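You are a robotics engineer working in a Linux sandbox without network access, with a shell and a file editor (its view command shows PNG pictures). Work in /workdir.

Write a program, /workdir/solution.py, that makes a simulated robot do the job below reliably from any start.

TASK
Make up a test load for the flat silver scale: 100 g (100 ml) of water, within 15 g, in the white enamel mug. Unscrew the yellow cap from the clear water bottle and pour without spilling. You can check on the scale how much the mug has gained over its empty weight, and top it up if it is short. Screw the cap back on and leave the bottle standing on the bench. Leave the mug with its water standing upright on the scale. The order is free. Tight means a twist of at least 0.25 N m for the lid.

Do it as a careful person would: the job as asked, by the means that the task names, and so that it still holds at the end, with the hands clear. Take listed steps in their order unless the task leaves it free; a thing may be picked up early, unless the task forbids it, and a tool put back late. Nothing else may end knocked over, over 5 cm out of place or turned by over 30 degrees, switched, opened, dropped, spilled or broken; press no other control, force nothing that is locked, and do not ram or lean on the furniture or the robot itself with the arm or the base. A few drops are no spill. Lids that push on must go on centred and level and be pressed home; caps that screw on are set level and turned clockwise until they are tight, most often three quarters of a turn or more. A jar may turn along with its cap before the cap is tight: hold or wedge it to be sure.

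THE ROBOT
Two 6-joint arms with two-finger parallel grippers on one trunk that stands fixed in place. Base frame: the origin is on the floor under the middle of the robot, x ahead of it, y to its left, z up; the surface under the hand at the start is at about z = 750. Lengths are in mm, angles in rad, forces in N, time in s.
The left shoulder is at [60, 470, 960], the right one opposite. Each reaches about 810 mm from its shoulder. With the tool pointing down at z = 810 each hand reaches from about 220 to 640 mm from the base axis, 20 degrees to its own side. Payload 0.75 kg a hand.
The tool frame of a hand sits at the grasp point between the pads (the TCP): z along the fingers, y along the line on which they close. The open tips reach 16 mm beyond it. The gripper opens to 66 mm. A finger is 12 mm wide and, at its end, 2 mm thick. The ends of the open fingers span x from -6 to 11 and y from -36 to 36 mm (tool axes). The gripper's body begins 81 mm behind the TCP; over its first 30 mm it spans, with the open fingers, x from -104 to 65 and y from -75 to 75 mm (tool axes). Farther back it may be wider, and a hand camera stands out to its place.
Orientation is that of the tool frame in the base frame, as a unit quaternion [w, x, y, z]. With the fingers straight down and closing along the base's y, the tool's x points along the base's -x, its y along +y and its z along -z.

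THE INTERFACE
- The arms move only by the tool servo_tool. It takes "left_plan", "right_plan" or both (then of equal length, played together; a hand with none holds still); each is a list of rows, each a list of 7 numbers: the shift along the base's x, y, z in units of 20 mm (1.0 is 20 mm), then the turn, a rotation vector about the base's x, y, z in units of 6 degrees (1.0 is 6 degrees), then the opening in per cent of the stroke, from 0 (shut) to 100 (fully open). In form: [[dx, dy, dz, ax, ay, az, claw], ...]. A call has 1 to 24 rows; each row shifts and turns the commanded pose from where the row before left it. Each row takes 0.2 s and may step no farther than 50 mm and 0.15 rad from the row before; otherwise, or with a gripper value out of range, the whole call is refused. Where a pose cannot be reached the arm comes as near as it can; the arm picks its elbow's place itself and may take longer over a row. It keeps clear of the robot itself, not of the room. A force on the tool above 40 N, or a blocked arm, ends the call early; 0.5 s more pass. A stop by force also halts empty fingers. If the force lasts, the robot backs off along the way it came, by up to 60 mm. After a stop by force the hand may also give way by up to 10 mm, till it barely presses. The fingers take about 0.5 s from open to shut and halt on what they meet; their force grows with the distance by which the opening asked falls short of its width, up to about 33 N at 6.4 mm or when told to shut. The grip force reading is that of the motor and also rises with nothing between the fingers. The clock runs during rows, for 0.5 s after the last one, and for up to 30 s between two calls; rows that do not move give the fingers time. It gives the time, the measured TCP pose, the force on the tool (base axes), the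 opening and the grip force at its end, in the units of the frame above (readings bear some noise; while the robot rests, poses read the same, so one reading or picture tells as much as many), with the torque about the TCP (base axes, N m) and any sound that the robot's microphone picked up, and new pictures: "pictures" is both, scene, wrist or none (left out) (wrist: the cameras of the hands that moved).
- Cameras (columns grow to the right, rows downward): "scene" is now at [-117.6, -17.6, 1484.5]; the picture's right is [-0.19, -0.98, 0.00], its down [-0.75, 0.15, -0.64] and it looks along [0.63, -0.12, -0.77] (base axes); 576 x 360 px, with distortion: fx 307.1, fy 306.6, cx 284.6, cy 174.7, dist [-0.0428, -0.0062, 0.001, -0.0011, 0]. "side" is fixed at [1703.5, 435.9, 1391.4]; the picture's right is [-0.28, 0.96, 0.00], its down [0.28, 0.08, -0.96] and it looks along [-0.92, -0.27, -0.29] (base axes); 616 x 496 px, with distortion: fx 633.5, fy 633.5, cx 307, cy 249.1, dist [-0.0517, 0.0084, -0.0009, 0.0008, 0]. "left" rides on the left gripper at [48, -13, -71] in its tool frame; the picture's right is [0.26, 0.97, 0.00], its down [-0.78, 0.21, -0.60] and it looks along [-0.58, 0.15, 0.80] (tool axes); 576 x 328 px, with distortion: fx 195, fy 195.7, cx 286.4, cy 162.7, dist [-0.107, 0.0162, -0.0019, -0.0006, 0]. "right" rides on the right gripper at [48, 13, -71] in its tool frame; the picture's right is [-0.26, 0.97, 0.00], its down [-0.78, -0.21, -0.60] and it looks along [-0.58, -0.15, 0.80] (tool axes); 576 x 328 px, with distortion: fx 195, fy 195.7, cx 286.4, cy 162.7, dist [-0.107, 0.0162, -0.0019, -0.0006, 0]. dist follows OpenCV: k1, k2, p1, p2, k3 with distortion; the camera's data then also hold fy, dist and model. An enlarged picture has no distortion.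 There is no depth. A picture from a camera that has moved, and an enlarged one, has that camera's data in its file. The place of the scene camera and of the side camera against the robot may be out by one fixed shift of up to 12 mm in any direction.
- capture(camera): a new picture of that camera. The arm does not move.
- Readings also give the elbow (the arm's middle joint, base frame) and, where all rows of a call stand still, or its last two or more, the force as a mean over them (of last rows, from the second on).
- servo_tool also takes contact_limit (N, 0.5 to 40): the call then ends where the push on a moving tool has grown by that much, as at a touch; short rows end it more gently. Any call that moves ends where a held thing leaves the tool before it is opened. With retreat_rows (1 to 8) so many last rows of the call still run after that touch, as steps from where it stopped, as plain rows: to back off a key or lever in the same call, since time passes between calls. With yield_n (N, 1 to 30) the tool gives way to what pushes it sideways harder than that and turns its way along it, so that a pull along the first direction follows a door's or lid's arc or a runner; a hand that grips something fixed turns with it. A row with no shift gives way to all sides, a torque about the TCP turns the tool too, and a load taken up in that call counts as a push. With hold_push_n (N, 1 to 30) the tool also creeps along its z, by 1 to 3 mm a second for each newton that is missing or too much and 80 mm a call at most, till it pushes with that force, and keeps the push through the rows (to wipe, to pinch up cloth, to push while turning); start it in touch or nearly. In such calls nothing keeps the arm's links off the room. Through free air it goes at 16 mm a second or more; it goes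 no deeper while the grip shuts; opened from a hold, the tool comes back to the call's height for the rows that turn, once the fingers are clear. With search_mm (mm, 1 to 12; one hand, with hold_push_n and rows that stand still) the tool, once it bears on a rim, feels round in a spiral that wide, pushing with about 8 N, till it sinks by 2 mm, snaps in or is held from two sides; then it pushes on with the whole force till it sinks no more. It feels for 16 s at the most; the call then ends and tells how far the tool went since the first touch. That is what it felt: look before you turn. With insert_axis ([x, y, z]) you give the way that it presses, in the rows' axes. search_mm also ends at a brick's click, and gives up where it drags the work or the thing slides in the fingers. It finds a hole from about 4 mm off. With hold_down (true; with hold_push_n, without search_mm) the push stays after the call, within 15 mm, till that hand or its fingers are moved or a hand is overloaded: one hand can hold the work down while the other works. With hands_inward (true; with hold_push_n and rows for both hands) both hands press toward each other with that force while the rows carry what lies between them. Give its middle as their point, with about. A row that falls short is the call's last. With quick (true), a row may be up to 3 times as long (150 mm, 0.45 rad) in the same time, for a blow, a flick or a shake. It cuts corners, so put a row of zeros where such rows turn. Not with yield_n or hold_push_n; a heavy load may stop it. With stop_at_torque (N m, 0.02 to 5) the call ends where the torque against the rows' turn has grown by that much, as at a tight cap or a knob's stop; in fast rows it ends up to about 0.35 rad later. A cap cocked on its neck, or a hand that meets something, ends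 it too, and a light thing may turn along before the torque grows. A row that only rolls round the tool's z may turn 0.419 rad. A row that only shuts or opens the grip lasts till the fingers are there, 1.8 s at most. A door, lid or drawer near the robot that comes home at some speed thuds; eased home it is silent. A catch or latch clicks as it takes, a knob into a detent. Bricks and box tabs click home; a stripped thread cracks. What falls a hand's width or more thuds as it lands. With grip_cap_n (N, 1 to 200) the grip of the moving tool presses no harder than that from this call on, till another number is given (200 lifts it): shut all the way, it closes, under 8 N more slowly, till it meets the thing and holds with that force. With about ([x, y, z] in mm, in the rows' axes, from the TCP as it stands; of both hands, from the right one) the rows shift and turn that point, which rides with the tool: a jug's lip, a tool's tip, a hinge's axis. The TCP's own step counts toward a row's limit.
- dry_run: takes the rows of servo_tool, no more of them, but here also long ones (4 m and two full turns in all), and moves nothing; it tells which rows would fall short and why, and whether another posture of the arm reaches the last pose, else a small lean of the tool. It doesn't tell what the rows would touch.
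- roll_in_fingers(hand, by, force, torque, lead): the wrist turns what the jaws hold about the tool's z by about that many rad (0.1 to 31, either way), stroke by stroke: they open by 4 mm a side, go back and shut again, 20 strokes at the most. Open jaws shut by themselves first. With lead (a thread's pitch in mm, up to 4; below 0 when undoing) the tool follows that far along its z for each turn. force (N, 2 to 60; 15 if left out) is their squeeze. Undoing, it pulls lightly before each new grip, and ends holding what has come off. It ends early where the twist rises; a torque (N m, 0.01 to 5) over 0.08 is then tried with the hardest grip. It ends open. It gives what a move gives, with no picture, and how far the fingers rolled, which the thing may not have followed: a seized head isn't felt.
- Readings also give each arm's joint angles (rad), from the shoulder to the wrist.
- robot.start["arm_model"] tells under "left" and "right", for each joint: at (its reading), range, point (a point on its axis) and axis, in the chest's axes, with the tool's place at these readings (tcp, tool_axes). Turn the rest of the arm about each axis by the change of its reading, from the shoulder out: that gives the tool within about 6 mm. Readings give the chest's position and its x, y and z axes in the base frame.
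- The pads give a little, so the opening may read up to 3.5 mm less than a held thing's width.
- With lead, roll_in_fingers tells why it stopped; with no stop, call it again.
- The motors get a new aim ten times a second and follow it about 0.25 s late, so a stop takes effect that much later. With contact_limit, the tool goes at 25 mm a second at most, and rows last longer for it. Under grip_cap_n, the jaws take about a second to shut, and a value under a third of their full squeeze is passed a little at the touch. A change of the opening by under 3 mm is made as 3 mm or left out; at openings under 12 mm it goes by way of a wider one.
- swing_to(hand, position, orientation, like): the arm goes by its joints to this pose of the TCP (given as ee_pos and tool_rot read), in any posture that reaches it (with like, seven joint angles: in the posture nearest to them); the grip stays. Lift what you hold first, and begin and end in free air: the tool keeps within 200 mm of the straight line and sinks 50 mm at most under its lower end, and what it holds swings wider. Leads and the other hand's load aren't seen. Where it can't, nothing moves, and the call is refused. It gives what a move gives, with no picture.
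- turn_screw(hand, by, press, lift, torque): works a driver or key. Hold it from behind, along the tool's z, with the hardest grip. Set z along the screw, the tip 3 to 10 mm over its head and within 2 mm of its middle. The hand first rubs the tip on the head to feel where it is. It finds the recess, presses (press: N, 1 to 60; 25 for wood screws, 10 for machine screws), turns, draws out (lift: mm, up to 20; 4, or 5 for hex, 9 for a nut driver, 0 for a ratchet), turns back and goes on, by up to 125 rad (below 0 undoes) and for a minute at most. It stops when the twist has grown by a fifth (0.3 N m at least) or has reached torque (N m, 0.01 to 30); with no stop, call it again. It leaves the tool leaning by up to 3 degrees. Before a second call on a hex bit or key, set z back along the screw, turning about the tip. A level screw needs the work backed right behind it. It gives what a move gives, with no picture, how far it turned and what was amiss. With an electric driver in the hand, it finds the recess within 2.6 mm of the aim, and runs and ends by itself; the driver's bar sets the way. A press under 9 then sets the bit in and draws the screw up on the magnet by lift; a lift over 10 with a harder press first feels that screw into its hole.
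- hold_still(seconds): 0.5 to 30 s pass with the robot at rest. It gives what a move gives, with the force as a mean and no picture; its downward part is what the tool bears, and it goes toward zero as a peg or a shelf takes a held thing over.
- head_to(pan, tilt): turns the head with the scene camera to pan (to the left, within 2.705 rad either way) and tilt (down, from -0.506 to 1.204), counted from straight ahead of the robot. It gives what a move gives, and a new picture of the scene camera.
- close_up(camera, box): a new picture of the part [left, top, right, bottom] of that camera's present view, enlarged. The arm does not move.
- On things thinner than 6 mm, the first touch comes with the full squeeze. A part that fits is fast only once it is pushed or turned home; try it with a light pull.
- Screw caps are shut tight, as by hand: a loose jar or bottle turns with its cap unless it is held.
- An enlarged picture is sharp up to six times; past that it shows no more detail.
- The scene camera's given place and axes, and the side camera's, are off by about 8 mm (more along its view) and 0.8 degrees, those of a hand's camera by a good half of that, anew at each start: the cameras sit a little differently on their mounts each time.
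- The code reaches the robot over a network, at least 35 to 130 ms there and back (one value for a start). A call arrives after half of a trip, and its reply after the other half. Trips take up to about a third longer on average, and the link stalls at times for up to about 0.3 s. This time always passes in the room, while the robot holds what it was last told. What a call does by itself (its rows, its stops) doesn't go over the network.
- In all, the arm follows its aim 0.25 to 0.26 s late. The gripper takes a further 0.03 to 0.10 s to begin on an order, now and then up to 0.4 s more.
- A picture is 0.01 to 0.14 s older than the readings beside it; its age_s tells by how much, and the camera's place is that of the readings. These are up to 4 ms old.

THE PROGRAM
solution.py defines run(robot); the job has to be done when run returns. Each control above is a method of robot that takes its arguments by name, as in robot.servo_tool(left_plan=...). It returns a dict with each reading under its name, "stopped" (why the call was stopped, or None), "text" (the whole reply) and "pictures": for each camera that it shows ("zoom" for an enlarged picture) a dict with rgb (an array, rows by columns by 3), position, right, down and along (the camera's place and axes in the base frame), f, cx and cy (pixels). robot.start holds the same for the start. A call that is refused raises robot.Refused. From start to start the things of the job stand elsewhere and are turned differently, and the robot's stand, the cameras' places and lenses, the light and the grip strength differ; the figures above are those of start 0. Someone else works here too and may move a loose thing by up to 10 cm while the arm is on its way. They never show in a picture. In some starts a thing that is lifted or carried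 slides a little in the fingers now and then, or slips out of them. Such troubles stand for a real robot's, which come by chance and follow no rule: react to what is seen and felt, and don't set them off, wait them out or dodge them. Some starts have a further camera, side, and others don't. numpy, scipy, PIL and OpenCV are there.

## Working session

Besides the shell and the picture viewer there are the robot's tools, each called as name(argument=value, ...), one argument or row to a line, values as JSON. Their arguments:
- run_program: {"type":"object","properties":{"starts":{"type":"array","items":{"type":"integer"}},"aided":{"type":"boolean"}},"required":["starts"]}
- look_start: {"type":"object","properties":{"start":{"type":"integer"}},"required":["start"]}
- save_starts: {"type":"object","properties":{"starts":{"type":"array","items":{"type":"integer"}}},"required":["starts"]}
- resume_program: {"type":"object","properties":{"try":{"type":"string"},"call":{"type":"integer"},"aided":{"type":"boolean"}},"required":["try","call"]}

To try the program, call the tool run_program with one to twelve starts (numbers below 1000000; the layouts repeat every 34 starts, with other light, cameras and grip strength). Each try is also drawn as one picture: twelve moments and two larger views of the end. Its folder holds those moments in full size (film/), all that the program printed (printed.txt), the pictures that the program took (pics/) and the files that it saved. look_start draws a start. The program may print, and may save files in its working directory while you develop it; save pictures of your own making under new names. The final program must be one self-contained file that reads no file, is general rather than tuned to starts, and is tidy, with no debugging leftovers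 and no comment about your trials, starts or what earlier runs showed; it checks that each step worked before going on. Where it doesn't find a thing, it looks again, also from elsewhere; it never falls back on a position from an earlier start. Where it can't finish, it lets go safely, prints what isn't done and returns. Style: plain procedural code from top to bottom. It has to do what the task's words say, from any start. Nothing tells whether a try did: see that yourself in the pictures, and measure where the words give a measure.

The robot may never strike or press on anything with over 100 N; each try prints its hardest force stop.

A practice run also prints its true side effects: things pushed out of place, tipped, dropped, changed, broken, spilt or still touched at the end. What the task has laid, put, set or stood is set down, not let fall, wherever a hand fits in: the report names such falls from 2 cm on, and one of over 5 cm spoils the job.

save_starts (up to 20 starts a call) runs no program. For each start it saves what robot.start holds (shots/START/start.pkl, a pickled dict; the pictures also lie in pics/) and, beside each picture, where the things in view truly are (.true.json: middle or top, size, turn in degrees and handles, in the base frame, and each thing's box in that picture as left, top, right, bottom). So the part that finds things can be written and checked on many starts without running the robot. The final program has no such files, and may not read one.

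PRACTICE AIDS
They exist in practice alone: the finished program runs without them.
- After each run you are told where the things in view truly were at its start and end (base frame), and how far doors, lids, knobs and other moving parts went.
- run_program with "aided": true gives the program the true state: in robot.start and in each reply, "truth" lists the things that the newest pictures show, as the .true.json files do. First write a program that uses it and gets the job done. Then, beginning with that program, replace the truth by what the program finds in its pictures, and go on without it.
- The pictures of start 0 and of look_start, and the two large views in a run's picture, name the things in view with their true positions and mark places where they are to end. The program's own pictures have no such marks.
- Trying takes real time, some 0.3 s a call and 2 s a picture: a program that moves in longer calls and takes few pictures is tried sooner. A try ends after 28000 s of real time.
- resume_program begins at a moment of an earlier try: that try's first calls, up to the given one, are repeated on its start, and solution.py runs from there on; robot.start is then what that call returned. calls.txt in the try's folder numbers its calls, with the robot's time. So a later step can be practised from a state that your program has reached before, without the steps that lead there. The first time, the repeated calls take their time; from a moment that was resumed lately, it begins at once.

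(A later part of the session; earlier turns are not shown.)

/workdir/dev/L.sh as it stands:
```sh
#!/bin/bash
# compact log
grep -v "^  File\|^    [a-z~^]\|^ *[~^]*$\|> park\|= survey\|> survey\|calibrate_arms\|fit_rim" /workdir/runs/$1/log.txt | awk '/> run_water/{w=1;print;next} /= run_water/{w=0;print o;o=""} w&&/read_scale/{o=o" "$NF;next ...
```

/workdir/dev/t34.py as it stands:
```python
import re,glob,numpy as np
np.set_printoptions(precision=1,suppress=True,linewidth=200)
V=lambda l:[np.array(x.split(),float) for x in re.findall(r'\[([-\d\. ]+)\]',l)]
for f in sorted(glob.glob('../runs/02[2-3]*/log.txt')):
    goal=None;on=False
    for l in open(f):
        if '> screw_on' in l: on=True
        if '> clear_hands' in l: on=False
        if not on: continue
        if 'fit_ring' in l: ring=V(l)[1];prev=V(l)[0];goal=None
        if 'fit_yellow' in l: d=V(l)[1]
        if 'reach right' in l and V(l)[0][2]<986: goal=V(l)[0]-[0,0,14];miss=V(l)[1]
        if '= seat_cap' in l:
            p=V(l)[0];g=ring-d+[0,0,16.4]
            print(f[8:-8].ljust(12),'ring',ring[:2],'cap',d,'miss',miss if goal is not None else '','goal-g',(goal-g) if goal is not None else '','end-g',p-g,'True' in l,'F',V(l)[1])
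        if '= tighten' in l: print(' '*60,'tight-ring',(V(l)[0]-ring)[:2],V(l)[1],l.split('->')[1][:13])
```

run_program(
  starts=[14,15,16,19,20,23],
  aided=true,
)

```text
start 14: the program ran to its end; ended at 361 s after 296 calls; force stops 0; side effects: none; picture: runs/027_start14/film.png
truly, at the start (base frame, mm): water bottle middle [340.0, -447.0, 856.0], turned -129.0 degrees; enamel mug middle [292.0, -97.0, 790.0], turned 143.0 degrees; fruit scale pan top [398.0, 71.0, 768.0], turned -90.0 degrees; lid middle [340.0, -447.0, 960.0], turned -129.0 degrees
truly, at the end (base frame, mm): water bottle middle [305.0, -138.0, 856.0], turned -71.0 degrees; enamel mug middle [403.0, 87.0, 808.0], turned 163.0 degrees; fruit scale pan top [398.0, 71.0, 768.0], turned -90.0 degrees; lid middle [305.0, -138.0, 960.0], turned -33.0 degrees; foam sleeve middle [645.0, -387.0, 758.0], its own corners [[588.0, -348.0, 757.0], [579.0, -405.0, 761.0], [702.0, -426.0, 758.0], [711.0, -368.0, 759.0]], 100% lying open
truly, parts that move: fruit scale tare button slides from 0 (shut) to 2 (open) mm: -0 at the start, -0 to -0 on the way, -0 at the end
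The mug on the scale has gained 99 g, and the bottle stands shut.

start 15: the program ran to its end; ended at 438 s after 358 calls; force stops 0; side effects: none; picture: runs/027_start15/film.png
truly, at the start (base frame, mm): water bottle middle [318.0, -37.0, 856.0], turned -68.0 degrees; enamel mug middle [495.0, 41.0, 790.0], turned 12.0 degrees; fruit scale pan top [396.0, 250.0, 768.0], turned -90.0 degrees; lid middle [318.0, -37.0, 960.0], turned -68.0 degrees; fruit scale tare button middle [292.0, 195.0, 769.0], slid to -0.0 (shut 0.0, open 2.0); fruit scale middle [378.0, 250.0, 759.0], turned -90.0 degrees
truly, at the end (base frame, mm): water bottle middle [318.0, -96.0, 856.0], turned -62.0 degrees; enamel mug middle [408.0, 253.0, 808.0], turned 28.0 degrees; fruit scale pan top [396.0, 250.0, 768.0], turned -90.0 degrees; lid middle [318.0, -96.0, 960.0], turned -27.0 degrees; fruit scale middle [378.0, 250.0, 759.0], turned -90.0 degrees; fruit scale tare button middle [292.0, 195.0, 769.0], slid to -0.0 (shut 0.0, open 2.0)
truly, parts that move: fruit scale tare button slides from 0 (shut) to 2 (open) mm: -0 at the start, -0 to -0 on the way, -0 at the end
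Trouble: the mug is not where it was
The mug on the scale has gained 98 g, and the bottle stands shut.

start 16: the program ran to its end; ended at 351 s after 301 calls; force stops 0; side effects: none; picture: runs/027_start16/film.png
truly, at the start (base frame, mm): water bottle middle [352.0, -324.0, 856.0], turned -68.0 degrees; enamel mug middle [507.0, -154.0, 790.0], turned -164.0 degrees; fruit scale pan top [448.0, 56.0, 768.0], turned -90.0 degrees; lid middle [352.0, -324.0, 960.0], turned -68.0 degrees; fruit scale tare button middle [344.0, 1.0, 769.0], slid to -0.0 (shut 0.0, open 2.0); fruit scale middle [430.0, 56.0, 759.0], turned -90.0 degrees
truly, at the end (base frame, mm): water bottle middle [311.0, -114.0, 856.0], turned -5.0 degrees; enamel mug middle [445.0, 57.0, 808.0], turned -146.0 degrees; fruit scale pan top [448.0, 56.0, 768.0], turned -90.0 degrees; lid middle [311.0, -114.0, 960.0], turned 43.0 degrees
truly, parts that move: fruit scale tare button slides from 0 (shut) to 2 (open) mm: -0 at the start, -0 to -0 on the way, -0 at the end
The mug on the scale has gained 98 g, and the bottle stands shut.

start 19: the program ran to its end; ended at 536 s after 423 calls; force stops 0; side effects: none; picture: runs/027_start19/film.png
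truly, at the start (base frame, mm): water bottle middle [482.0, -305.0, 856.0], turned -78.0 degrees; enamel mug middle [396.0, -101.0, 790.0], turned -22.0 degrees; fruit scale pan top [448.0, 147.0, 768.0], turned -90.0 degrees; lid middle [482.0, -305.0, 960.0], turned -78.0 degrees; fruit scale middle [430.0, 147.0, 759.0], turned -90.0 degrees; foam sleeve middle [710.0, -310.0, 770.0], its own corners [[660.0, -356.0, 773.0], [713.0, -378.0, 775.0], [761.0, -264.0, 766.0], [708.0, -242.0, 771.0]], 100% lying open; foam sleeve middle [690.0, -234.0, 758.0], its own corners [[626.0, -210.0, 759.0], [630.0, -268.0, 760.0], [754.0, -259.0, 757.0], [750.0, -201.0, 760.0]], 100% lying open; foam sleeve middle [695.0, -387.0, 758.0], its own corners [[638.0, -348.0, 757.0], [629.0, -405.0, 761.0], [752.0, -426.0, 758.0], [761.0, -368.0, 759.0]], 100% lying open
truly, at the end (base frame, mm): water bottle middle [308.0, -94.0, 856.0], turned -28.0 degrees; enamel mug middle [463.0, 149.0, 808.0], turned 14.0 degrees; fruit scale pan top [448.0, 147.0, 768.0], turned -90.0 degrees; lid middle [308.0, -94.0, 960.0], turned 17.0 degrees; fruit scale middle [430.0, 147.0, 759.0], turned -90.0 degrees; fruit scale tare button middle [344.0, 92.0, 769.0], slid to -0.0 (shut 0.0, open 2.0)
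truly, parts that move: fruit scale tare button slides from 0 (shut) to 2 (open) mm: -0 at the start, -0 to -0 on the way, -0 at the end
Trouble: the mug is not where it was
The mug on the scale has gained 103 g, and the bottle stands shut.

start 20: the program ran to its end; ended at 433 s after 350 calls; force stops 0; side effects: none; picture: runs/027_start20/film.png
truly, at the start (base frame, mm): water bottle middle [494.0, -164.0, 856.0], turned 143.0 degrees; enamel mug middle [575.0, 75.0, 790.0], turned -57.0 degrees; fruit scale pan top [576.0, 250.0, 768.0], turned -90.0 degrees; lid middle [494.0, -164.0, 960.0], turned 143.0 degrees; fruit scale tare button middle [472.0, 195.0, 769.0], slid to -0.0 (shut 0.0, open 2.0); fitted sleeve middle [594.0, -756.0, 782.0], its own corners [[538.0, -742.0, 783.0], [544.0, -789.0, 773.0], [649.0, -786.0, 775.0], [645.0, -721.0, 792.0]], 100% lying open; large sleeved mango middle [594.0, -755.0, 782.0], turned 6.0 degrees; fruit scale middle [558.0, 250.0, 759.0], turned -90.0 degrees
truly, at the end (base frame, mm): water bottle middle [324.0, -95.0, 856.0], turned 166.0 degrees; enamel mug middle [588.0, 235.0, 808.0], turned -44.0 degrees; fruit scale pan top [576.0, 250.0, 768.0], turned -90.0 degrees; lid middle [324.0, -95.0, 960.0], turned -145.0 degrees; fruit scale tare button middle [472.0, 195.0, 769.0], slid to -0.0 (shut 0.0, open 2.0); fruit scale middle [558.0, 250.0, 759.0], turned -90.0 degrees
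truly, parts that move: fruit scale tare button slides from 0 (shut) to 2 (open) mm: -0 at the start, -0 to -0 on the way, -0 at the end
Trouble: the mug is not where it was
The mug on the scale has gained 95 g, and the bottle stands shut.

start 23: the program ran to its end; ended at 334 s after 281 calls; force stops 0; side effects: none; picture: runs/027_start23/film.png
truly, at the start (base frame, mm): water bottle middle [315.0, -101.0, 856.0], turned -110.0 degrees; enamel mug middle [580.0, 30.0, 790.0], turned 148.0 degrees; fruit scale pan top [448.0, 253.0, 768.0], turned -90.0 degrees; lid middle [315.0, -101.0, 960.0], turned -110.0 degrees; fruit scale tare button middle [344.0, 198.0, 769.0], slid to -0.0 (shut 0.0, open 2.0); fruit scale middle [430.0, 253.0, 759.0], turned -90.0 degrees
truly, at the end (base frame, mm): water bottle middle [317.0, -110.0, 856.0], turned -90.0 degrees; enamel mug middle [439.0, 258.0, 808.0], turned 160.0 degrees; fruit scale pan top [448.0, 253.0, 768.0], turned -90.0 degrees; lid middle [317.0, -110.0, 960.0], turned -47.0 degrees; fruit scale middle [430.0, 253.0, 759.0], turned -90.0 degrees; fruit scale tare button middle [344.0, 198.0, 769.0], slid to -0.0 (shut 0.0, open 2.0)
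truly, parts that move: fruit scale tare button slides from 0 (shut) to 2 (open) mm: -0 at the start, -0 to -0 on the way, -0 at the end
The mug on the scale has gained 100 g, and the bottle stands shut.
```

```bash
cd /workdir/dev; sed -i 's/02\[2-3\]/02[7-9]/' t34.py; python3 t34.py; grep -H "bottle in hand\|  reach\|STOP\|TEXT\| ! " ../runs/027*/log.txt | sed 's/  */ /g' | cut -c13-170; for r in 022 027; do echo $r $(cat ../runs/$r*/log.txt | grep -c "  reach") $(ls -d ../runs/$r* | wc -l); done
```

```text
027_start14  ring [ 304.8 -140.7] cap [1.6 0.7 2. ] miss  goal-g  end-g [-303.2  141.4 -964.4] True F [ 304.5 -140.6  965.4]
                                                             tight-ring [ 0.5 -0.8] [-2. -6. 14.]  (4.74 True) 
027_start15  ring [321.6 -94.6] cap [ 0.3 -1.2 -5. ] miss  goal-g  end-g [-321.3   93.4 -971.4] True F [322.3 -94.7 971.1]
                                                             tight-ring [ 0.3 -0.9] [ 2.  0. 15.]  (4.64 True) 
027_start16  ring [ 307.1 -120.9] cap [1.4 0.1 1. ] miss  goal-g  end-g [-305.7  121.  -965.4] True F [ 305.9 -120.3  966.5]
                                                             tight-ring [ 1.1 -0.9] [-2. -5. 14.]  (4.65 True) 
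027_start19  ring [311.1 -98.4] cap [ 1.1 -0.6  0.1] miss  goal-g  end-g [-310.    97.8 -966.3] True F [311.  -97.8 965.7]
                                                             tight-ring [ 1.4 -1.1] [ -4. -10.  11.]  (4.65 True) 
027_start20  ring [320.2 -99.4] cap [-0.3 -0.6  0.2] miss  goal-g  end-g [-320.5   98.8 -966.2] True F [321.3 -99.1 966.2]
                                                             tight-ring [ 2.5 -0.4] [ 4.  0. 17.]  (4.64 True) 
027_start23  ring [ 315.7 -109.9] cap [2.  0.8 1.6] miss  goal-g  end-g [-313.7  110.7 -964.8] True F [ 316.3 -110.7  965.7]
                                                             tight-ring [ 2.8 -3.6] [ 2. -4. 14.]  (4.75 True) 
start14/log.txt: 221 257 bottle in hand [-5.9 2.9 1.8] slid [-4.6 1.3 2.2]
start14/log.txt: 261 310 reach right [ 303.2 -141.4 988. ] calls 6 miss [ 0.3 -0.4 -0.6] F [ 1. 1. -8.]
start15/log.txt: 45 92 ! spot_mug Stuck the mug is not where it was
start15/log.txt: 45 92 ! move_mug Stuck the mug is not where it was
start15/log.txt: 45 92 ! arrange Stuck the mug is not where it was
start15/log.txt: 125 207 reach right [321.8 -33. 964. ] calls 7 miss [ 0.1 -0.1 -1.1] F [12. 18. 1.]
start15/log.txt: 163 245 reach left [319.9 -83.8 850. ] calls 9 miss [ 0.9 -0.7 3.1] F [0. 0. 2.]
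start15/log.txt: 286 338 bottle in hand [-2.1 -1.1 6.7] slid [-0.3 1.7 -3.7]
start15/log.txt: 349 419 TEXT left hand out of reach, approached as far as the arm can: row 9 (row 9: the arm can't take that pose from this posture; short by
start16/log.txt: 97 147 TEXT left hand out of reach, approached as far as the arm can: row 12 (row 12: the arm can't take that pose from this posture; short b
start16/log.txt: 230 253 bottle in hand [-2.4 -1.5 15. ] slid [-4.6 1.4 11.6]
start16/log.txt: 278 317 TEXT right hand out of reach, approached as far as the arm can: row 1 (row 1: the arm can't take that pose from this posture; short b
start19/log.txt: 80 155 ! spot_mug Stuck the mug is not where it was
start19/log.txt: 80 155 ! move_mug Stuck the mug is not where it was
start19/log.txt: 80 155 ! arrange Stuck the mug is not where it was
start19/log.txt: 184 291 reach right [ 494. -297.8 964. ] calls 5 miss [ 0.3 0.1 -0.2] F [ 4. 1. -5.]
start19/log.txt: 218 329 reach left [304.7 -41.5 850. ] calls 7 miss [ 0.2 -0.5 -0.1] F [ 2. -2. 5.]
start19/log.txt: 225 336 reach left [315.1 -88.3 850. ] calls 7 miss [-0.2 -0.3 1.7] F [-6. 11. 6.]
start19/log.txt: 345 428 bottle in hand [-9.4 -0.7 5.8] slid [2.8 0.5 3.2]
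start19/log.txt: 389 485 reach right [309.9 -97.8 988. ] calls 7 miss [0. 0.9 0.9] F [ 8. 14. 2.]
start19/log.txt: 414 516 TEXT left hand out of reach, approached as far as the arm can: row 9 (row 9: the arm can't take that pose from this posture; short by
start20/log.txt: 45 93 ! spot_mug Stuck the mug is not where it was
start20/log.txt: 45 93 ! move_mug Stuck the mug is not where it was
start20/log.txt: 45 93 ! arrange Stuck the mug is not where it was
start20/log.txt: 99 176 reach left [481.3 62.4 817.8] calls 5 miss [-0.1 -0.4 0.1] F [ 0. -1. -8.]
start20/log.txt: 160 240 reach left [317.6 -88.3 850. ] calls 5 miss [-0.4 0.1 1.1] F [ 6. -13. -13.]
start20/log.txt: 275 330 bottle in hand [ 0.6 -0.1 6.9] slid [-2.5 1.9 1.8]
start20/log.txt: 316 384 reach right [320.5 -98.8 988. ] calls 7 miss [-0.1 1.3 0.7] F [ -2. -2. -10.]
start20/log.txt: 341 414 TEXT left hand out of reach, approached as far as the arm can: row 9 (row 9: the arm can't take that pose from this posture; short by
start23/log.txt: 55 101 reach left [617.1 61.6 821.5] calls 8 miss [ 0.5 -0.6 0.9] F [-7. 5. -5.]
start23/log.txt: 68 114 TEXT left hand out of reach, approached as far as the arm can: row 1 (row 1: the arm can't take that pose from this posture; short by 
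start23/log.txt: 203 228 bottle in hand [-10. -1. 9.3] slid [-5.7 1.4 1.7]
start23/log.txt: 246 284 reach right [ 313.8 -110.7 988. ] calls 5 miss [ 0.5 -0.5 -0.9] F [-1. -2. -9.]
start23/log.txt: 272 315 TEXT left hand out of reach, approached as far as the arm can: row 9 (row 9: the arm can't take that pose from this posture; short by
022 37 12
027 12 6
```

View /workdir/runs/027_start19/film.png

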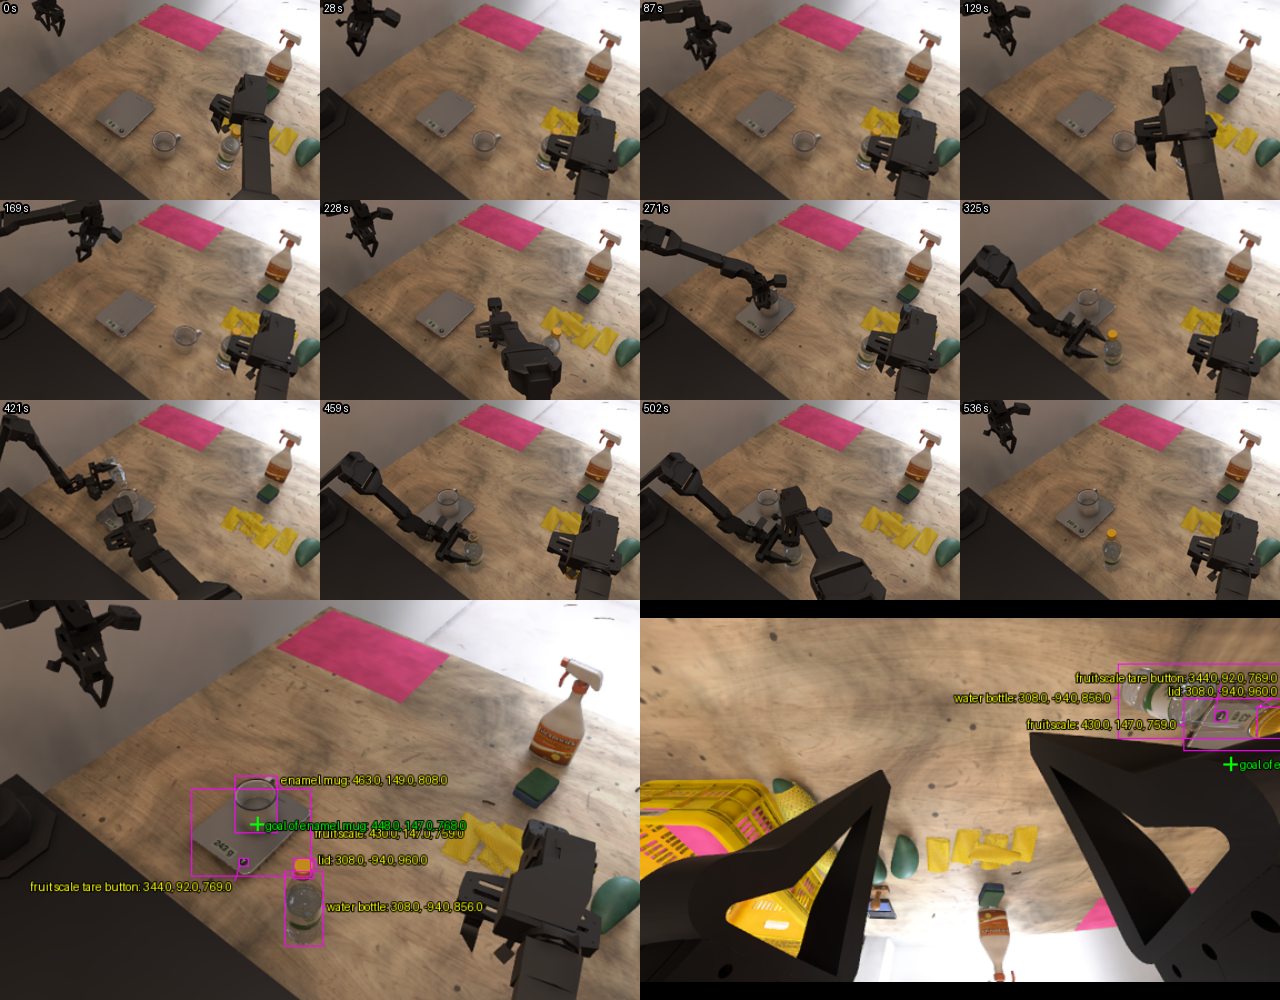

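```bash
cd /workdir/dev; grep -h "TEXT" ../runs/027*/log.txt | sed 's/  */ /g' | cut -c1-220; ls ../runs | sed 's/.*start//' | sort -n | uniq | tr '\n' ' '
```

```text
 349 419 TEXT left hand out of reach, approached as far as the arm can: row 9 (row 9: the arm can't take that pose from this posture; short by 20.0 mm and 0.07 rad)
 97 147 TEXT left hand out of reach, approached as far as the arm can: row 12 (row 12: the arm can't take that pose from this posture; short by 31.0 mm and 0.122 rad)
 278 317 TEXT right hand out of reach, approached as far as the arm can: row 1 (row 1: the arm can't take that pose from this posture; short by 0.0 mm and 0.052 rad)
 414 516 TEXT left hand out of reach, approached as far as the arm can: row 9 (row 9: the arm can't take that pose from this posture; short by 17.0 mm and 0.07 rad)
 341 414 TEXT left hand out of reach, approached as far as the arm can: row 9 (row 9: the arm can't take that pose from this posture; short by 34.0 mm and 0.122 rad)
 68 114 TEXT left hand out of reach, approached as far as the arm can: row 1 (row 1: the arm can't take that pose from this posture; short by 0.0 mm and 0.052 rad)
 272 315 TEXT left hand out of reach, approached as far as the arm can: row 9 (row 9: the arm can't take that pose from this posture; short by 32.0 mm and 0.122 rad)
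0 1 2 3 4 5 6 7 8 9 10 11 12 13 14 15 16 17 18 19 20 21 22 23 26 
```

run_program(
  starts=[24,25,27,28,29,30,31,32,33,0,18,26],
  aided=true,
)

```text
start 24: the program ran to its end; ended at 369 s after 321 calls; force stops 0; side effects: none; picture: runs/028_start24/film.png
truly, at the start (base frame, mm): water bottle middle [229.0, -135.0, 856.0], turned 34.0 degrees; enamel mug middle [395.0, 15.0, 790.0], turned 175.0 degrees; fruit scale pan top [350.0, 200.0, 768.0], turned -90.0 degrees; lid middle [229.0, -135.0, 960.0], turned 34.0 degrees; fruit scale tare button middle [246.0, 145.0, 769.0], slid to -0.0 (shut 0.0, open 2.0); fruit scale middle [332.0, 200.0, 759.0], turned -90.0 degrees
truly, at the end (base frame, mm): water bottle middle [365.0, -105.0, 856.0], turned 15.0 degrees; enamel mug middle [341.0, 197.0, 808.0], turned -174.0 degrees; fruit scale pan top [350.0, 200.0, 768.0], turned -90.0 degrees; lid middle [365.0, -105.0, 960.0], turned 58.0 degrees; fruit scale middle [332.0, 200.0, 759.0], turned -90.0 degrees; fruit scale tare button middle [246.0, 145.0, 769.0], slid to -0.0 (shut 0.0, open 2.0); foam sleeve middle [645.0, -437.0, 758.0], its own corners [[588.0, -398.0, 757.0], [579.0, -455.0, 761.0], [702.0, -476.0, 758.0], [711.0, -418.0, 759.0]], 100% lying open; foam sleeve middle [660.0, -360.0, 770.0], its own corners [[610.0, -406.0, 773.0], [663.0, -428.0, 775.0], [711.0, -314.0, 766.0], [658.0, -292.0, 771.0]], 100% lying open
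truly, parts that move: fruit scale tare button slides from 0 (shut) to 2 (open) mm: -0 at the start, -0 to -0 on the way, -0 at the end
The mug on the scale has gained 101 g, and the bottle stands shut.

start 25: the program ran to its end; ended at 363 s after 311 calls; force stops 0; side effects: none; picture: runs/028_start25/film.png
truly, at the start (base frame, mm): water bottle middle [403.0, -213.0, 856.0], turned 108.0 degrees; enamel mug middle [412.0, 50.0, 790.0], turned -111.0 degrees; fruit scale pan top [398.0, 229.0, 768.0], turned -90.0 degrees; lid middle [403.0, -213.0, 960.0], turned 108.0 degrees; fruit scale tare button middle [294.0, 174.0, 769.0], slid to -0.0 (shut 0.0, open 2.0); fruit scale middle [380.0, 229.0, 759.0], turned -90.0 degrees
truly, at the end (base frame, mm): water bottle middle [318.0, -106.0, 856.0], turned 147.0 degrees; enamel mug middle [411.0, 215.0, 808.0], turned -40.0 degrees; fruit scale pan top [398.0, 229.0, 768.0], turned -90.0 degrees; lid middle [318.0, -106.0, 960.0], turned -168.0 degrees; fruit scale middle [380.0, 229.0, 759.0], turned -90.0 degrees; fruit scale tare button middle [294.0, 174.0, 769.0], slid to -0.0 (shut 0.0, open 2.0)
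truly, parts that move: fruit scale tare button slides from 0 (shut) to 2 (open) mm: -0 at the start, -0 to -0 on the way, -0 at the end
The mug on the scale has gained 99 g, and the bottle stands shut.

start 27: the program ran to its end; ended at 416 s after 370 calls; force stops 1, the hardest at 40 N; side effects: none; picture: runs/028_start27/film.png
truly, at the start (base frame, mm): water bottle middle [455.0, -187.0, 856.0], turned -169.0 degrees; enamel mug middle [596.0, 162.0, 790.0], turned -100.0 degrees; fruit scale pan top [498.0, 329.0, 768.0], turned -90.0 degrees; lid middle [455.0, -187.0, 960.0], turned -169.0 degrees; fruit scale tare button middle [394.0, 274.0, 769.0], slid to -0.0 (shut 0.0, open 2.0); fruit scale middle [480.0, 329.0, 759.0], turned -90.0 degrees
truly, at the end (base frame, mm): water bottle middle [317.0, -95.0, 856.0], turned -151.0 degrees; enamel mug middle [497.0, 316.0, 808.0], turned -94.0 degrees; fruit scale pan top [498.0, 329.0, 768.0], turned -90.0 degrees; lid middle [317.0, -95.0, 960.0], turned -179.0 degrees; fruit scale tare button middle [394.0, 274.0, 769.0], slid to -0.0 (shut 0.0, open 2.0); fruit scale middle [480.0, 329.0, 759.0], turned -90.0 degrees
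truly, parts that move: fruit scale tare button slides from 0 (shut) to 2 (open) mm: -0 at the start, -0 to -0 on the way, -0 at the end
The mug on the scale has gained 98 g, and the bottle stands shut.

start 28: the program ran to its end; ended at 360 s after 319 calls; force stops 0; side effects: none; picture: runs/028_start28/film.png
truly, at the start (base frame, mm): water bottle middle [408.0, -147.0, 856.0], turned -82.0 degrees; enamel mug middle [499.0, -13.0, 790.0], turned -54.0 degrees; fruit scale pan top [448.0, 173.0, 768.0], turned -90.0 degrees; lid middle [408.0, -147.0, 960.0], turned -82.0 degrees; fruit scale tare button middle [344.0, 118.0, 769.0], slid to -0.0 (shut 0.0, open 2.0); fruit scale middle [430.0, 173.0, 759.0], turned -90.0 degrees
truly, at the end (base frame, mm): water bottle middle [317.0, -95.0, 856.0], turned -63.0 degrees; enamel mug middle [454.0, 159.0, 808.0], turned -43.0 degrees; fruit scale pan top [448.0, 173.0, 768.0], turned -90.0 degrees; lid middle [317.0, -95.0, 960.0], turned -27.0 degrees; fruit scale middle [430.0, 173.0, 759.0], turned -90.0 degrees; fruit scale tare button middle [344.0, 118.0, 769.0], slid to -0.0 (shut 0.0, open 2.0)
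truly, parts that move: fruit scale tare button slides from 0 (shut) to 2 (open) mm: -0 at the start, -0 to -0 on the way, -0 at the end
The mug on the scale has gained 101 g, and the bottle stands shut.

start 29: the program ran to its end; ended at 381 s after 305 calls; force stops 0; side effects: none; picture: runs/028_start29/film.png
truly, at the start (base frame, mm): water bottle middle [469.0, -177.0, 856.0], turned -51.0 degrees; enamel mug middle [430.0, -1.0, 790.0], turned 146.0 degrees; fruit scale pan top [455.0, 200.0, 768.0], turned -90.0 degrees; lid middle [469.0, -177.0, 960.0], turned -51.0 degrees; fruit scale tare button middle [351.0, 145.0, 769.0], slid to -0.0 (shut 0.0, open 2.0); fruit scale middle [437.0, 200.0, 759.0], turned -90.0 degrees
truly, at the end (base frame, mm): water bottle middle [316.0, -101.0, 856.0], turned -32.0 degrees; enamel mug middle [441.0, 213.0, 808.0], turned 162.0 degrees; fruit scale pan top [455.0, 200.0, 768.0], turned -90.0 degrees; lid middle [316.0, -101.0, 960.0], turned 14.0 degrees; fruit scale middle [437.0, 200.0, 759.0], turned -90.0 degrees; fruit scale tare button middle [351.0, 145.0, 769.0], slid to -0.0 (shut 0.0, open 2.0)
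truly, parts that move: fruit scale tare button slides from 0 (shut) to 2 (open) mm: -0 at the start, -0 to -0 on the way, -0 at the end
The mug on the scale has gained 96 g, and the bottle stands shut.

start 30: the program ran to its end; ended at 360 s after 305 calls; force stops 0; side effects: none; picture: runs/028_start30/film.png
truly, at the start (base frame, mm): water bottle middle [507.0, -166.0, 856.0], turned -129.0 degrees; enamel mug middle [561.0, 2.0, 790.0], turned -18.0 degrees; fruit scale pan top [448.0, 244.0, 768.0], turned -90.0 degrees; lid middle [507.0, -166.0, 960.0], turned -129.0 degrees; fruit scale tare button middle [344.0, 189.0, 769.0], slid to -0.0 (shut 0.0, open 2.0); fruit scale middle [430.0, 244.0, 759.0], turned -90.0 degrees
truly, at the end (base frame, mm): water bottle middle [320.0, -102.0, 856.0], turned -120.0 degrees; enamel mug middle [458.0, 246.0, 808.0], turned -18.0 degrees; fruit scale pan top [448.0, 244.0, 768.0], turned -90.0 degrees; lid middle [320.0, -102.0, 960.0], turned -61.0 degrees; fruit scale middle [430.0, 244.0, 759.0], turned -90.0 degrees; fruit scale tare button middle [344.0, 189.0, 769.0], slid to -0.0 (shut 0.0, open 2.0)
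truly, parts that move: fruit scale tare button slides from 0 (shut) to 2 (open) mm: -0 at the start, -0 to -0 on the way, -0 at the end
The mug on the scale has gained 102 g, and the bottle stands shut.

start 31: the program ran to its end; ended at 355 s after 305 calls; force stops 0; side effects: none; picture: runs/028_start31/film.png
truly, at the start (base frame, mm): water bottle middle [239.0, -126.0, 856.0], turned -101.0 degrees; enamel mug middle [419.0, 46.0, 790.0], turned -104.0 degrees; fruit scale pan top [365.0, 300.0, 768.0], turned -90.0 degrees; lid middle [239.0, -126.0, 960.0], turned -101.0 degrees; fruit scale tare button middle [261.0, 245.0, 769.0], slid to -0.0 (shut 0.0, open 2.0); fruit scale middle [347.0, 300.0, 759.0], turned -90.0 degrees; foam sleeve middle [640.0, -184.0, 758.0], its own corners [[576.0, -160.0, 759.0], [580.0, -218.0, 760.0], [704.0, -209.0, 757.0], [700.0, -151.0, 760.0]], 100% lying open
truly, at the end (base frame, mm): water bottle middle [322.0, -91.0, 856.0], turned -107.0 degrees; enamel mug middle [370.0, 285.0, 808.0], turned -84.0 degrees; fruit scale pan top [365.0, 300.0, 768.0], turned -90.0 degrees; lid middle [322.0, -91.0, 960.0], turned -60.0 degrees; fruit scale middle [347.0, 300.0, 759.0], turned -90.0 degrees; fruit scale tare button middle [261.0, 245.0, 769.0], slid to -0.0 (shut 0.0, open 2.0)
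truly, parts that move: fruit scale tare button slides from 0 (shut) to 2 (open) mm: -0 at the start, -0 to -0 on the way, -0 at the end
The mug on the scale has gained 101 g, and the bottle stands shut.

start 32: the program ran to its end; ended at 353 s after 305 calls; force stops 0; side effects: none; picture: runs/028_start32/film.png
truly, at the start (base frame, mm): water bottle middle [481.0, -84.0, 856.0], turned -42.0 degrees; enamel mug middle [365.0, 70.0, 790.0], turned -65.0 degrees; fruit scale pan top [448.0, 329.0, 768.0], turned -90.0 degrees; lid middle [481.0, -84.0, 960.0], turned -42.0 degrees; fruit scale tare button middle [344.0, 274.0, 769.0], slid to -0.0 (shut 0.0, open 2.0); fruit scale middle [430.0, 329.0, 759.0], turned -90.0 degrees
truly, at the end (base frame, mm): water bottle middle [308.0, -89.0, 856.0], turned -19.0 degrees; enamel mug middle [459.0, 319.0, 808.0], turned -37.0 degrees; fruit scale pan top [448.0, 329.0, 768.0], turned -90.0 degrees; lid middle [308.0, -89.0, 960.0], turned 37.0 degrees; fruit scale tare button middle [344.0, 274.0, 769.0], slid to -0.0 (shut 0.0, open 2.0); fruit scale middle [430.0, 329.0, 759.0], turned -90.0 degrees
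truly, parts that move: fruit scale tare button slides from 0 (shut) to 2 (open) mm: -0 at the start, -0 to -0 on the way, -0 at the end
The mug on the scale has gained 98 g, and the bottle stands shut.

start 33: the program ran to its end; ended at 432 s after 355 calls; force stops 0; side effects: none; picture: runs/028_start33/film.png
truly, at the start (base frame, mm): water bottle middle [351.0, -221.0, 856.0], turned -91.0 degrees; enamel mug middle [336.0, 11.0, 790.0], turned 145.0 degrees; fruit scale pan top [440.0, 250.0, 768.0], turned -90.0 degrees; lid middle [351.0, -221.0, 960.0], turned -91.0 degrees; fruit scale tare button middle [336.0, 195.0, 769.0], slid to -0.0 (shut 0.0, open 2.0); fruit scale middle [422.0, 250.0, 759.0], turned -90.0 degrees
truly, at the end (base frame, mm): water bottle middle [318.0, -96.0, 856.0], turned -76.0 degrees; enamel mug middle [423.0, 250.0, 808.0], turned -178.0 degrees; fruit scale pan top [440.0, 250.0, 768.0], turned -90.0 degrees; lid middle [318.0, -96.0, 960.0], turned -28.0 degrees; fruit scale middle [422.0, 250.0, 759.0], turned -90.0 degrees; fruit scale tare button middle [336.0, 195.0, 769.0], slid to -0.0 (shut 0.0, open 2.0)
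truly, parts that move: fruit scale tare button slides from 0 (shut) to 2 (open) mm: -0 at the start, -0 to -0 on the way, -0 at the end; left packing bench drawer slides from 0 (shut) to 885 (open) mm: 0 at the start, 0 to 0 on the way, 0 at the end
Trouble: the mug is not where it was
The mug on the scale has gained 98 g, and the bottle stands shut.

start 0: the program ran to its end; ended at 370 s after 310 calls; force stops 0; side effects: none; picture: runs/028_start0/film.png
truly, at the start (base frame, mm): water bottle middle [396.0, -175.0, 856.0], turned -65.0 degrees; enamel mug middle [335.0, -19.0, 790.0], turned 63.0 degrees; fruit scale pan top [401.0, 250.0, 768.0], turned -90.0 degrees; lid middle [396.0, -175.0, 960.0], turned -65.0 degrees; fruit scale tare button middle [297.0, 195.0, 769.0], slid to -0.0 (shut 0.0, open 2.0); fruit scale middle [383.0, 250.0, 759.0], turned -90.0 degrees
truly, at the end (base frame, mm): water bottle middle [313.0, -101.0, 856.0], turned -63.0 degrees; enamel mug middle [398.0, 259.0, 808.0], turned 92.0 degrees; fruit scale pan top [401.0, 250.0, 768.0], turned -90.0 degrees; lid middle [313.0, -101.0, 960.0], turned -8.0 degrees; fruit scale middle [383.0, 250.0, 759.0], turned -90.0 degrees; fruit scale tare button middle [297.0, 195.0, 769.0], slid to -0.0 (shut 0.0, open 2.0)
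truly, parts that move: fruit scale tare button slides from 0 (shut) to 2 (open) mm: -0 at the start, -0 to -0 on the way, -0 at the end
The mug on the scale has gained 101 g, and the bottle stands shut.

start 18: the program ran to its end; ended at 358 s after 311 calls; force stops 1, the hardest at 41 N; side effects: none; picture: runs/028_start18/film.png
truly, at the start (base frame, mm): water bottle middle [369.0, -135.0, 856.0], turned -98.0 degrees; enamel mug middle [299.0, 97.0, 790.0], turned -56.0 degrees; fruit scale pan top [346.0, 300.0, 768.0], turned -90.0 degrees; lid middle [369.0, -135.0, 960.0], turned -98.0 degrees; fruit scale tare button middle [242.0, 245.0, 769.0], slid to -0.0 (shut 0.0, open 2.0); fruit scale middle [328.0, 300.0, 759.0], turned -90.0 degrees
truly, at the end (base frame, mm): water bottle middle [318.0, -99.0, 856.0], turned -91.0 degrees; enamel mug middle [361.0, 293.0, 808.0], turned -29.0 degrees; fruit scale pan top [346.0, 300.0, 768.0], turned -90.0 degrees; lid middle [318.0, -99.0, 960.0], turned -41.0 degrees; fruit scale middle [328.0, 300.0, 759.0], turned -90.0 degrees; fruit scale tare button middle [242.0, 245.0, 769.0], slid to -0.0 (shut 0.0, open 2.0)
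truly, parts that move: fruit scale tare button slides from 0 (shut) to 2 (open) mm: -0 at the start, -0 to -0 on the way, -0 at the end; left packing bench drawer slides from 0 (shut) to 885 (open) mm: 0 at the start, 0 to 0 on the way, 0 at the end
The mug on the scale has gained 100 g, and the bottle stands shut.

start 26: the program ran to its end; ended at 369 s after 308 calls; force stops 0; side effects: none; picture: runs/028_start26/film.png
truly, at the start (base frame, mm): water bottle middle [357.0, -118.0, 856.0], turned 67.0 degrees; enamel mug middle [571.0, 199.0, 790.0], turned -99.0 degrees; fruit scale pan top [448.0, 372.0, 768.0], turned -90.0 degrees; lid middle [357.0, -118.0, 960.0], turned 67.0 degrees; fruit scale tare button middle [344.0, 317.0, 769.0], slid to -0.0 (shut 0.0, open 2.0); fruit scale middle [430.0, 372.0, 759.0], turned -90.0 degrees
truly, at the end (base frame, mm): water bottle middle [325.0, -98.0, 856.0], turned 77.0 degrees; enamel mug middle [448.0, 360.0, 808.0], turned -86.0 degrees; fruit scale pan top [448.0, 372.0, 768.0], turned -90.0 degrees; fruit scale tare button middle [344.0, 317.0, 769.0], slid to -0.0 (shut 0.0, open 2.0); lid middle [325.0, -98.0, 960.0], turned 128.0 degrees; fruit scale middle [430.0, 372.0, 759.0], turned -90.0 degrees
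truly, parts that move: fruit scale tare button slides from 0 (shut) to 2 (open) mm: -0 at the start, -0 to -0 on the way, -0 at the end
The mug on the scale has gained 103 g, and the bottle stands shut.
```

```bash
cd /workdir/dev; ./L.sh 028_start27 200 | sed -n '/> screw_on/,/> check/p'; ./L.sh 028_start18 260 | grep -B12 -A12 STOP; grep -c "seat_cap" ../runs/028*/log.txt | cut -c13-; grep -H "bottle in hand" ../runs/028*/log.txt | sed 's/  */ /g' | cut -c13-170
```

```text
 275 306 > screw_on 
 283 315 = set_down left [317.4 -87.2 849.9] [tilt90] -> None @[318.5 -88.1 850.1] w58.5 F[-6. 8. 8.] T0.02
 284 315 TRUTH bottle [319 -93 857] y-151 t1 | lid [312 -400 1090] y-102 t4
 285 317 = release left 66 -> None @[318.5 -88.1 850.1] w65.9 F[0. -0. 0.] T0.06
 286 317 TRUTH bottle [319 -95 856] y-151 t0
 288 324 > spot_ring [tilt0]
 291 326 TRUTH lid [285 -116 1010] y94 t2
 291 326 = fit_ring .. [317.1 -97.3 950. ] -> ([319.3 -95.5 950. ] 0.82) 
 296 330 = take_hold left bottle 50 64 -> None @[318.7 -89.9 849.1] w58.5 F[7. -12. -6.] T0.15
 298 333 > spot_ring [tilt0]
 300 334 TRUTH lid [287 -116 1011] y94 t2
 300 334 = fit_ring .. [319.3 -95.5 950. ] -> ([317.6 -94.9 950. ] 0.58) 
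 301 334 = fit_yellow right [287.2 -117.4 1011.2] 0.90 [4.9 2.9 11.6]
 309 341 reach right [312.7 -97.8 988. ] calls 7 miss [-0.2 -0.4 -1. ] F [-2. -2. -9.]
 313 345 STOP stopped in row 3 (right hand): the force on the tool passed its limit at 40 N (the readings are from after the stop); the commanded pose is now the measured one
 314 348 = seat_cap [tilt0] [0. 0. 0.] -> False @[317.5 -94.8 979.2] w27.2 F[3. 3. 33.] T0.09
 317 352 > spot_ring [tilt0]
 321 355 TRUTH bottle [320 -91 857] y-151 t1 | lid [284 -113 1008] y94 t2
 321 355 = fit_ring .. [317.6 -94.9 950. ] -> ([320.5 -91.4 950. ] 0.57) 
 322 355 = fit_yellow right [284. -114.5 1008. ] 0.90 [5.4 2.7 11.4]
 332 365 = seat_cap [tilt0] [-0. 0. 0.] -> True @[315.3 -94.1 955.5] w27.2 F[9. 13. 16.] T-0.02
 333 365 STOP stopped in row 24 (right hand): the torque grew by the amount asked; the commanded pose is now the measured one
 333 372 = twist 4.36 -> stopped in row 24 (right hand): the torque grew by the amount asked; the commanded pose is now the measured one @[315.4 -94.9 954.4] w27.0 F[3. 7. 3.] T-0.40
 334 373 = twist 0.10 -> None @[314.4 -94.9 953.8] w27.0 F[1. 0. 0.] T0.43
 335 374 = twist 0.10 -> None @[314.4 -94.9 953.8] w27.0 F[1. -3. -0.] T0.34
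 336 375 = twist 0.10 -> None @[313.9 -94.8 953.8] w26.7 F[-3. -4. -2.] T0.16
 337 375 = twist 0.10 -> None @[313.6 -94.4 954.4] w26.9 F[-5. -8. -4.] T0.37
 338 376 = twist 0.10 -> None @[312.5 -94.2 954.4] w27.0 F[-8. -13. -7.] T0.47
 339 377 = twist 0.10 -> None @[313.1 -94.1 954.5] w27.0 F[-2. -4. -1.] T0.42
 340 378 = twist 0.10 -> None @[313.1 -94.2 953.6] w26.9 F[-6. -8. -3.] T0.31
 341 379 = twist 0.10 -> None @[312.9 -94.5 953.6] w26.7 F[-8. -12. -6.] T0.07
 342 379 = twist 0.10 -> None @[312.9 -94. 953.6] w26.7 F[3. 5. 2.] T0.13
 343 380 = twist 0.10 -> None @[313. -94.6 953.6] w26.7 F[-5. -8. -6.] T0.29
 344 381 = twist 0.10 -> None @[313. -94.6 953.6] w26.7 F[-4. -7. -4.] T0.40
 345 382 = twist 0.10 -> None @[313.1 -94.3 953.9] w26.7 F[2. 2. 1.] T0.47
 346 382 = twist 0.10 -> None @[313.1 -94.2 953.6] w26.6 F[5. 8. 5.] T0.53
 347 383 = twist 0.10 -> None @[313.2 -94.3 953.6] w26.6 F[1. 2. 1.] T0.61
 347 383 = tighten -> (4.59 True) @[313.2 -94.3 953.6] w26.6 F[1. 2. 1.] T0.61
 348 384 = release right 56 -> None @[313.3 -95. 953.1] w55.6 F[2. 4. 2.] T0.06
 349 384 TRUTH bottle [314 -94 857] y-152 t2 | lid [311 -92 961] y180 t2
 351 386 = fit_yellow right [313.3 -93.8 960. ] 0.67 [-7.2 -2.4 0. ]
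 351 386 > clear_hands 
 352 387 = release right 66 -> None @[313.6 -91.5 999.1] w65.7 F[2. 5. -6.] T-0.03
 357 394 = release left 66 -> None @[313.3 -89.9 848.8] w65.9 F[0. -1. -2.] T0.02
 358 394 TRUTH bottle [317 -96 856] y-152 t0 | lid [317 -96 960] y180 t0
 362 402 > check 
 41 56 = find_cap .. -> ([372. -130. 960.] 4.75) 
 41 56 = find_scale .. -> ([332. 300. 768.] 0.00 3.65) 
 41 56 = find_mug ([293.5 110.5 828. ] 1.06) 
 41 56 = find_mug ([286. 100. 846.] 0.64) 
 41 56 = find_handle .. [293.5 110.5 828. ] -> 5.32 
 41 56 > arrange 
 41 56 = plan_mug (left right) [350. 300. 846.] -> (40.00 left ([325.6 136. 814. ] [tilt0]) ([366.3 337.6 832. ] [tilt0])) 
 41 56 > move_mug left ([325.6 136. 814. ] [tilt0]) ([366.3 337.6 832. ] [tilt0])
 45 91 = spot_mug left -> [-2. 1.2 3.4] 
 48 93 = spot_mug left -> [1.6 -0.6 -3.3] 
 53 98 = take_hold left mug 1 10 -> None @[326. 135.4 813.9] w3.4 F[5. -5. 1.] T-0.04
 54 98 TRUTH mug [300 99 790] y-57 t0
 63 108 STOP stopped in row 2 (left hand): the force on the tool passed its limit at 41 N (the readings are from after the stop); the commanded pose is now the measured one
 63 110 = set_down left [366.3 337.6 832. ] [tilt0] -> None @[367.4 337.5 831.2] w3.5 F[3. 0. 3.] T-0.08
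 64 110 TRUTH mug [361 293 808] y-29 t0
 65 112 = release left 36 -> None @[367.6 337.9 831.2] w36.4 F[4. -1. 1.] T0.06
 68 113 = spot_mug left -> [0.5 3.4 1.1] 
 69 115 = plan_stand -> [320. -90. 960.] 
 69 115 > move_bottle [320. -90. 960.]
 69 115 = plan_bottle [320. -90. 960.] -> (38.69 0.26) 
 69 115 > take_cap 0.26 0
 74 122 = fit_yellow right [373.5 -130.8 960. ] 0.58 [1.5 -0.8 0. ]
 76 123 = fit_yellow right [373.5 -130.6 960. ] 0.60 [-0. 0.2 0. ]
 80 127 = take_hold right cap 26 35 -> None @[374.4 -130.5 965.8] w30.4 F[-4. -5. 1.] T0.01
 92 138 = set_down right [320. -90. 964.] [tilt15] -> None @[323. -87.9 965.6] w30.2 F[9. 8. 19.] T-0.02
start0/log.txt:1
start18/log.txt:1
start24/log.txt:2
start25/log.txt:1
start26/log.txt:1
start27/log.txt:2
start28/log.txt:2
start29/log.txt:1
start30/log.txt:1
start31/log.txt:1
start32/log.txt:1
start33/log.txt:1
start0/log.txt: 234 264 bottle in hand [-10.6 -3.7 10.8] slid [-3.9 0.5 -2.6]
start18/log.txt: 239 257 bottle in hand [-6.4 -2. 6.6] slid [-4.8 0.5 1.2]
start24/log.txt: 232 253 bottle in hand [-5. 3.5 4.1] slid [-3.7 0.8 3.4]
start25/log.txt: 232 257 bottle in hand [-7.1 -1.1 15.3] slid [-5.7 1.8 14.1]
start26/log.txt: 237 265 bottle in hand [-11.6 2.9 4.7] slid [-5.5 3.4 -0.5]
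start27/log.txt: 266 286 bottle in hand [-6.5 -1.5 4.2] slid [-2.7 0.6 1. ]
start28/log.txt: 234 251 bottle in hand [-6.2 2.5 0.1] slid [-3.7 0.7 4.5]
start29/log.txt: 227 270 bottle in hand [-12.8 3.5 10. ] slid [-5.4 1.9 9.2]
start30/log.txt: 233 259 bottle in hand [-10.6 1.5 9.9] slid [-7.1 0.5 3.4]
start31/log.txt: 232 254 bottle in hand [-6.2 1.1 -0.5] slid [-5.6 1.9 2.9]
start32/log.txt: 232 253 bottle in hand [ 5.1 -2.5 -11.1] slid [ 4.5 1.6 -7. ]
start33/log.txt: 284 333 bottle in hand [-8.9 -0.6 8.3] slid [-5.5 1.5 4.5]
```

```bash
cd /workdir/dev; ./L.sh 028_start27 200 | sed -n '/> hold_bottle/,/> run_water/p'; for s in 24 28; do ./L.sh 028_start$s 200 | sed -n '/> screw_on/,/> clear/p' | grep "fit_\|seat\|reach"; done; grep -h "= twist -" ../runs/02[278]*/log.txt | sed 's/  */ /g' | cut -c1-120
```

```text
 102 148 > hold_bottle 
 105 153 = fit_yellow left [317.4 -95.5 960. ] 0.48 [-2.2 -4.6 0. ]
 110 158 = fit_yellow left [319.1 -94.1 960. ] 0.54 [2.6 -2.6 0. ]
 115 162 = fit_yellow left [319.3 -94.1 960. ] 0.56 [0.9 -2.9 0. ]
 121 168 = take_hold left bottle 50 64 -> None @[317.4 -87.2 849.9] w58.7 F[0. -1. -5.] T-0.03
 122 168 > unscrew 
 122 168 > take_cap 0 2.76
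 127 175 = fit_yellow right [317.5 -95.5 960. ] 0.94 [-1.2 -4.4 0. ]
 132 179 = fit_yellow right [317.2 -95.6 960. ] 0.79 [-0.3 -0.1 0. ]
 137 183 reach right [317.2 -95.6 964. ] calls 5 miss [-0.5 -0.5 -0.6] F [2. 4. -7.]
 138 185 = take_hold right cap 26 35 -> None @[317.5 -96.5 965.8] w30.0 F[-0. -1. -3.] T-0.07
 139 185 TRUTH lid [317 -94 962] y-149 t0
 141 194 = twist -5.52 -> None @[317.8 -94.7 975.7] w30.0 F[9. 14. 4.] T-0.03
 143 196 = lift_cap -> False @[317.9 -95.9 982.3] w30.0 F[11. 20. 3.] T-0.05
 144 197 = release right 56 -> None @[318.1 -96.4 982.3] w56.0 F[12. 20. 4.] T-0.01
 145 197 TRUTH bottle [319 -95 865] y-150 t0 | lid [319 -94 971] y164 t0
 146 199 > take_cap 0 2.76
 152 212 = fit_yellow right [317.1 -97.5 960. ] 0.56 [-0.1 -1.9 0. ]
 154 213 = fit_yellow right [317.1 -97.3 960. ] 0.54 [-0.1 0.2 0. ]
 160 219 reach right [317.1 -97.3 964. ] calls 6 miss [-0.8 0.6 -0.6] F [9. 13. -3.]
 161 220 = take_hold right cap 26 35 -> None @[317. -97.4 963.7] w27.0 F[13. 20. 1.] T-0.03
 162 220 TRUTH lid [317 -93 970] y164 t1
 163 222 = twist -1.05 -> None @[316.4 -99.7 968. ] w27.2 F[-4. -8. -9.] T-0.07
 165 224 = lift_cap -> True @[318.4 -96.8 1020.8] w27.2 F[-1. -4. -10.] T0.00
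 165 224 > pour 
 165 224 = plan_pour -> -0.09 
 171 239 > fill_mug -0.09
 173 243 TRUTH bottle [507 442 987] y-78 t0 | lid [281 66 1057] y-39 t51
 174 243 = find_mug ([499.5 329.8 847.6] 0.65) [497. 330.3 847.6]
 176 245 TRUTH lid [280 65 962] y-38 t54
 176 245 = read_scale -> 140 
 178 247 = read_scale -> 140 
 178 247 = weigh -> 140 
 179 250 > run_water -0.09 30 140 240
 259 293 = fit_ring .. [364.8 -104.8 950. ] -> ([365.4 -107. 950. ] 0.85) 
 265 299 = fit_ring .. [365.4 -107. 950. ] -> ([365.3 -107.7 950. ] 0.65) 
 266 299 = fit_yellow right [326.7 -125.8 998.3] 0.88 [1.4 0. 0.5]
 274 308 = seat_cap [tilt0] [0. 0. 0.] -> False @[365.1 -106.8 972.5] w29.9 F[8. 12. 28.] T-0.03
 280 314 = fit_ring .. [365.3 -107.7 950. ] -> ([366.8 -107.9 950. ] 0.62) 
 281 314 = fit_yellow right [325.7 -127.1 997.6] 0.85 [0.6 0. -0.5]
 288 321 reach right [366.2 -107.9 988. ] calls 5 miss [-0.4 0.8 0.8] F [6. 9. 1.]
 294 326 = seat_cap [tilt0] [-0. 0. 0.] -> True @[366.8 -107.5 966.4] w29.9 F[9. 11. 20.] T-0.06
 301 337 TEXT right hand out of reach, approached as far as the arm can: row 1 (row 1: the arm can't take that pose from this posture; short by 0.0 mm and 0.052 rad)
 305 341 = fit_yellow right [367.2 -108.8 960. ] 0.65 [0.4 -0.9 0. ]
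 257 287 = fit_ring .. [319. -95.6 950. ] -> ([320.6 -96.5 950. ] 0.74) 
 265 294 = fit_ring .. [320.6 -96.5 950. ] -> ([320.9 -96.5 950. ] 0.60) 
 266 294 = fit_yellow right [285. -118. 995.5] 1.00 [2.8 0.2 -1.7]
 272 300 reach right [318.1 -96.7 988. ] calls 5 miss [0.4 1. -0.4] F [5. 7. -4.]
 277 305 = seat_cap [tilt0] [0. 0. 0.] -> False @[319.1 -96.3 975.2] w29.9 F[2. 1. 22.] T0.04
 283 311 = fit_ring .. [320.9 -96.5 950. ] -> ([320.8 -96.8 950. ] 0.58) 
 284 311 = fit_yellow right [283.9 -119. 994.6] 0.98 [2. 0.4 -5.6]
 292 319 = seat_cap [tilt0] [-0. 0. 0.] -> True @[320.3 -96.9 971.4] w29.9 F[6. 7. 20.] T-0.04
 301 331 = fit_yellow right [322.2 -97.1 960. ] 0.62 [1.4 -0.3 0. ]
```

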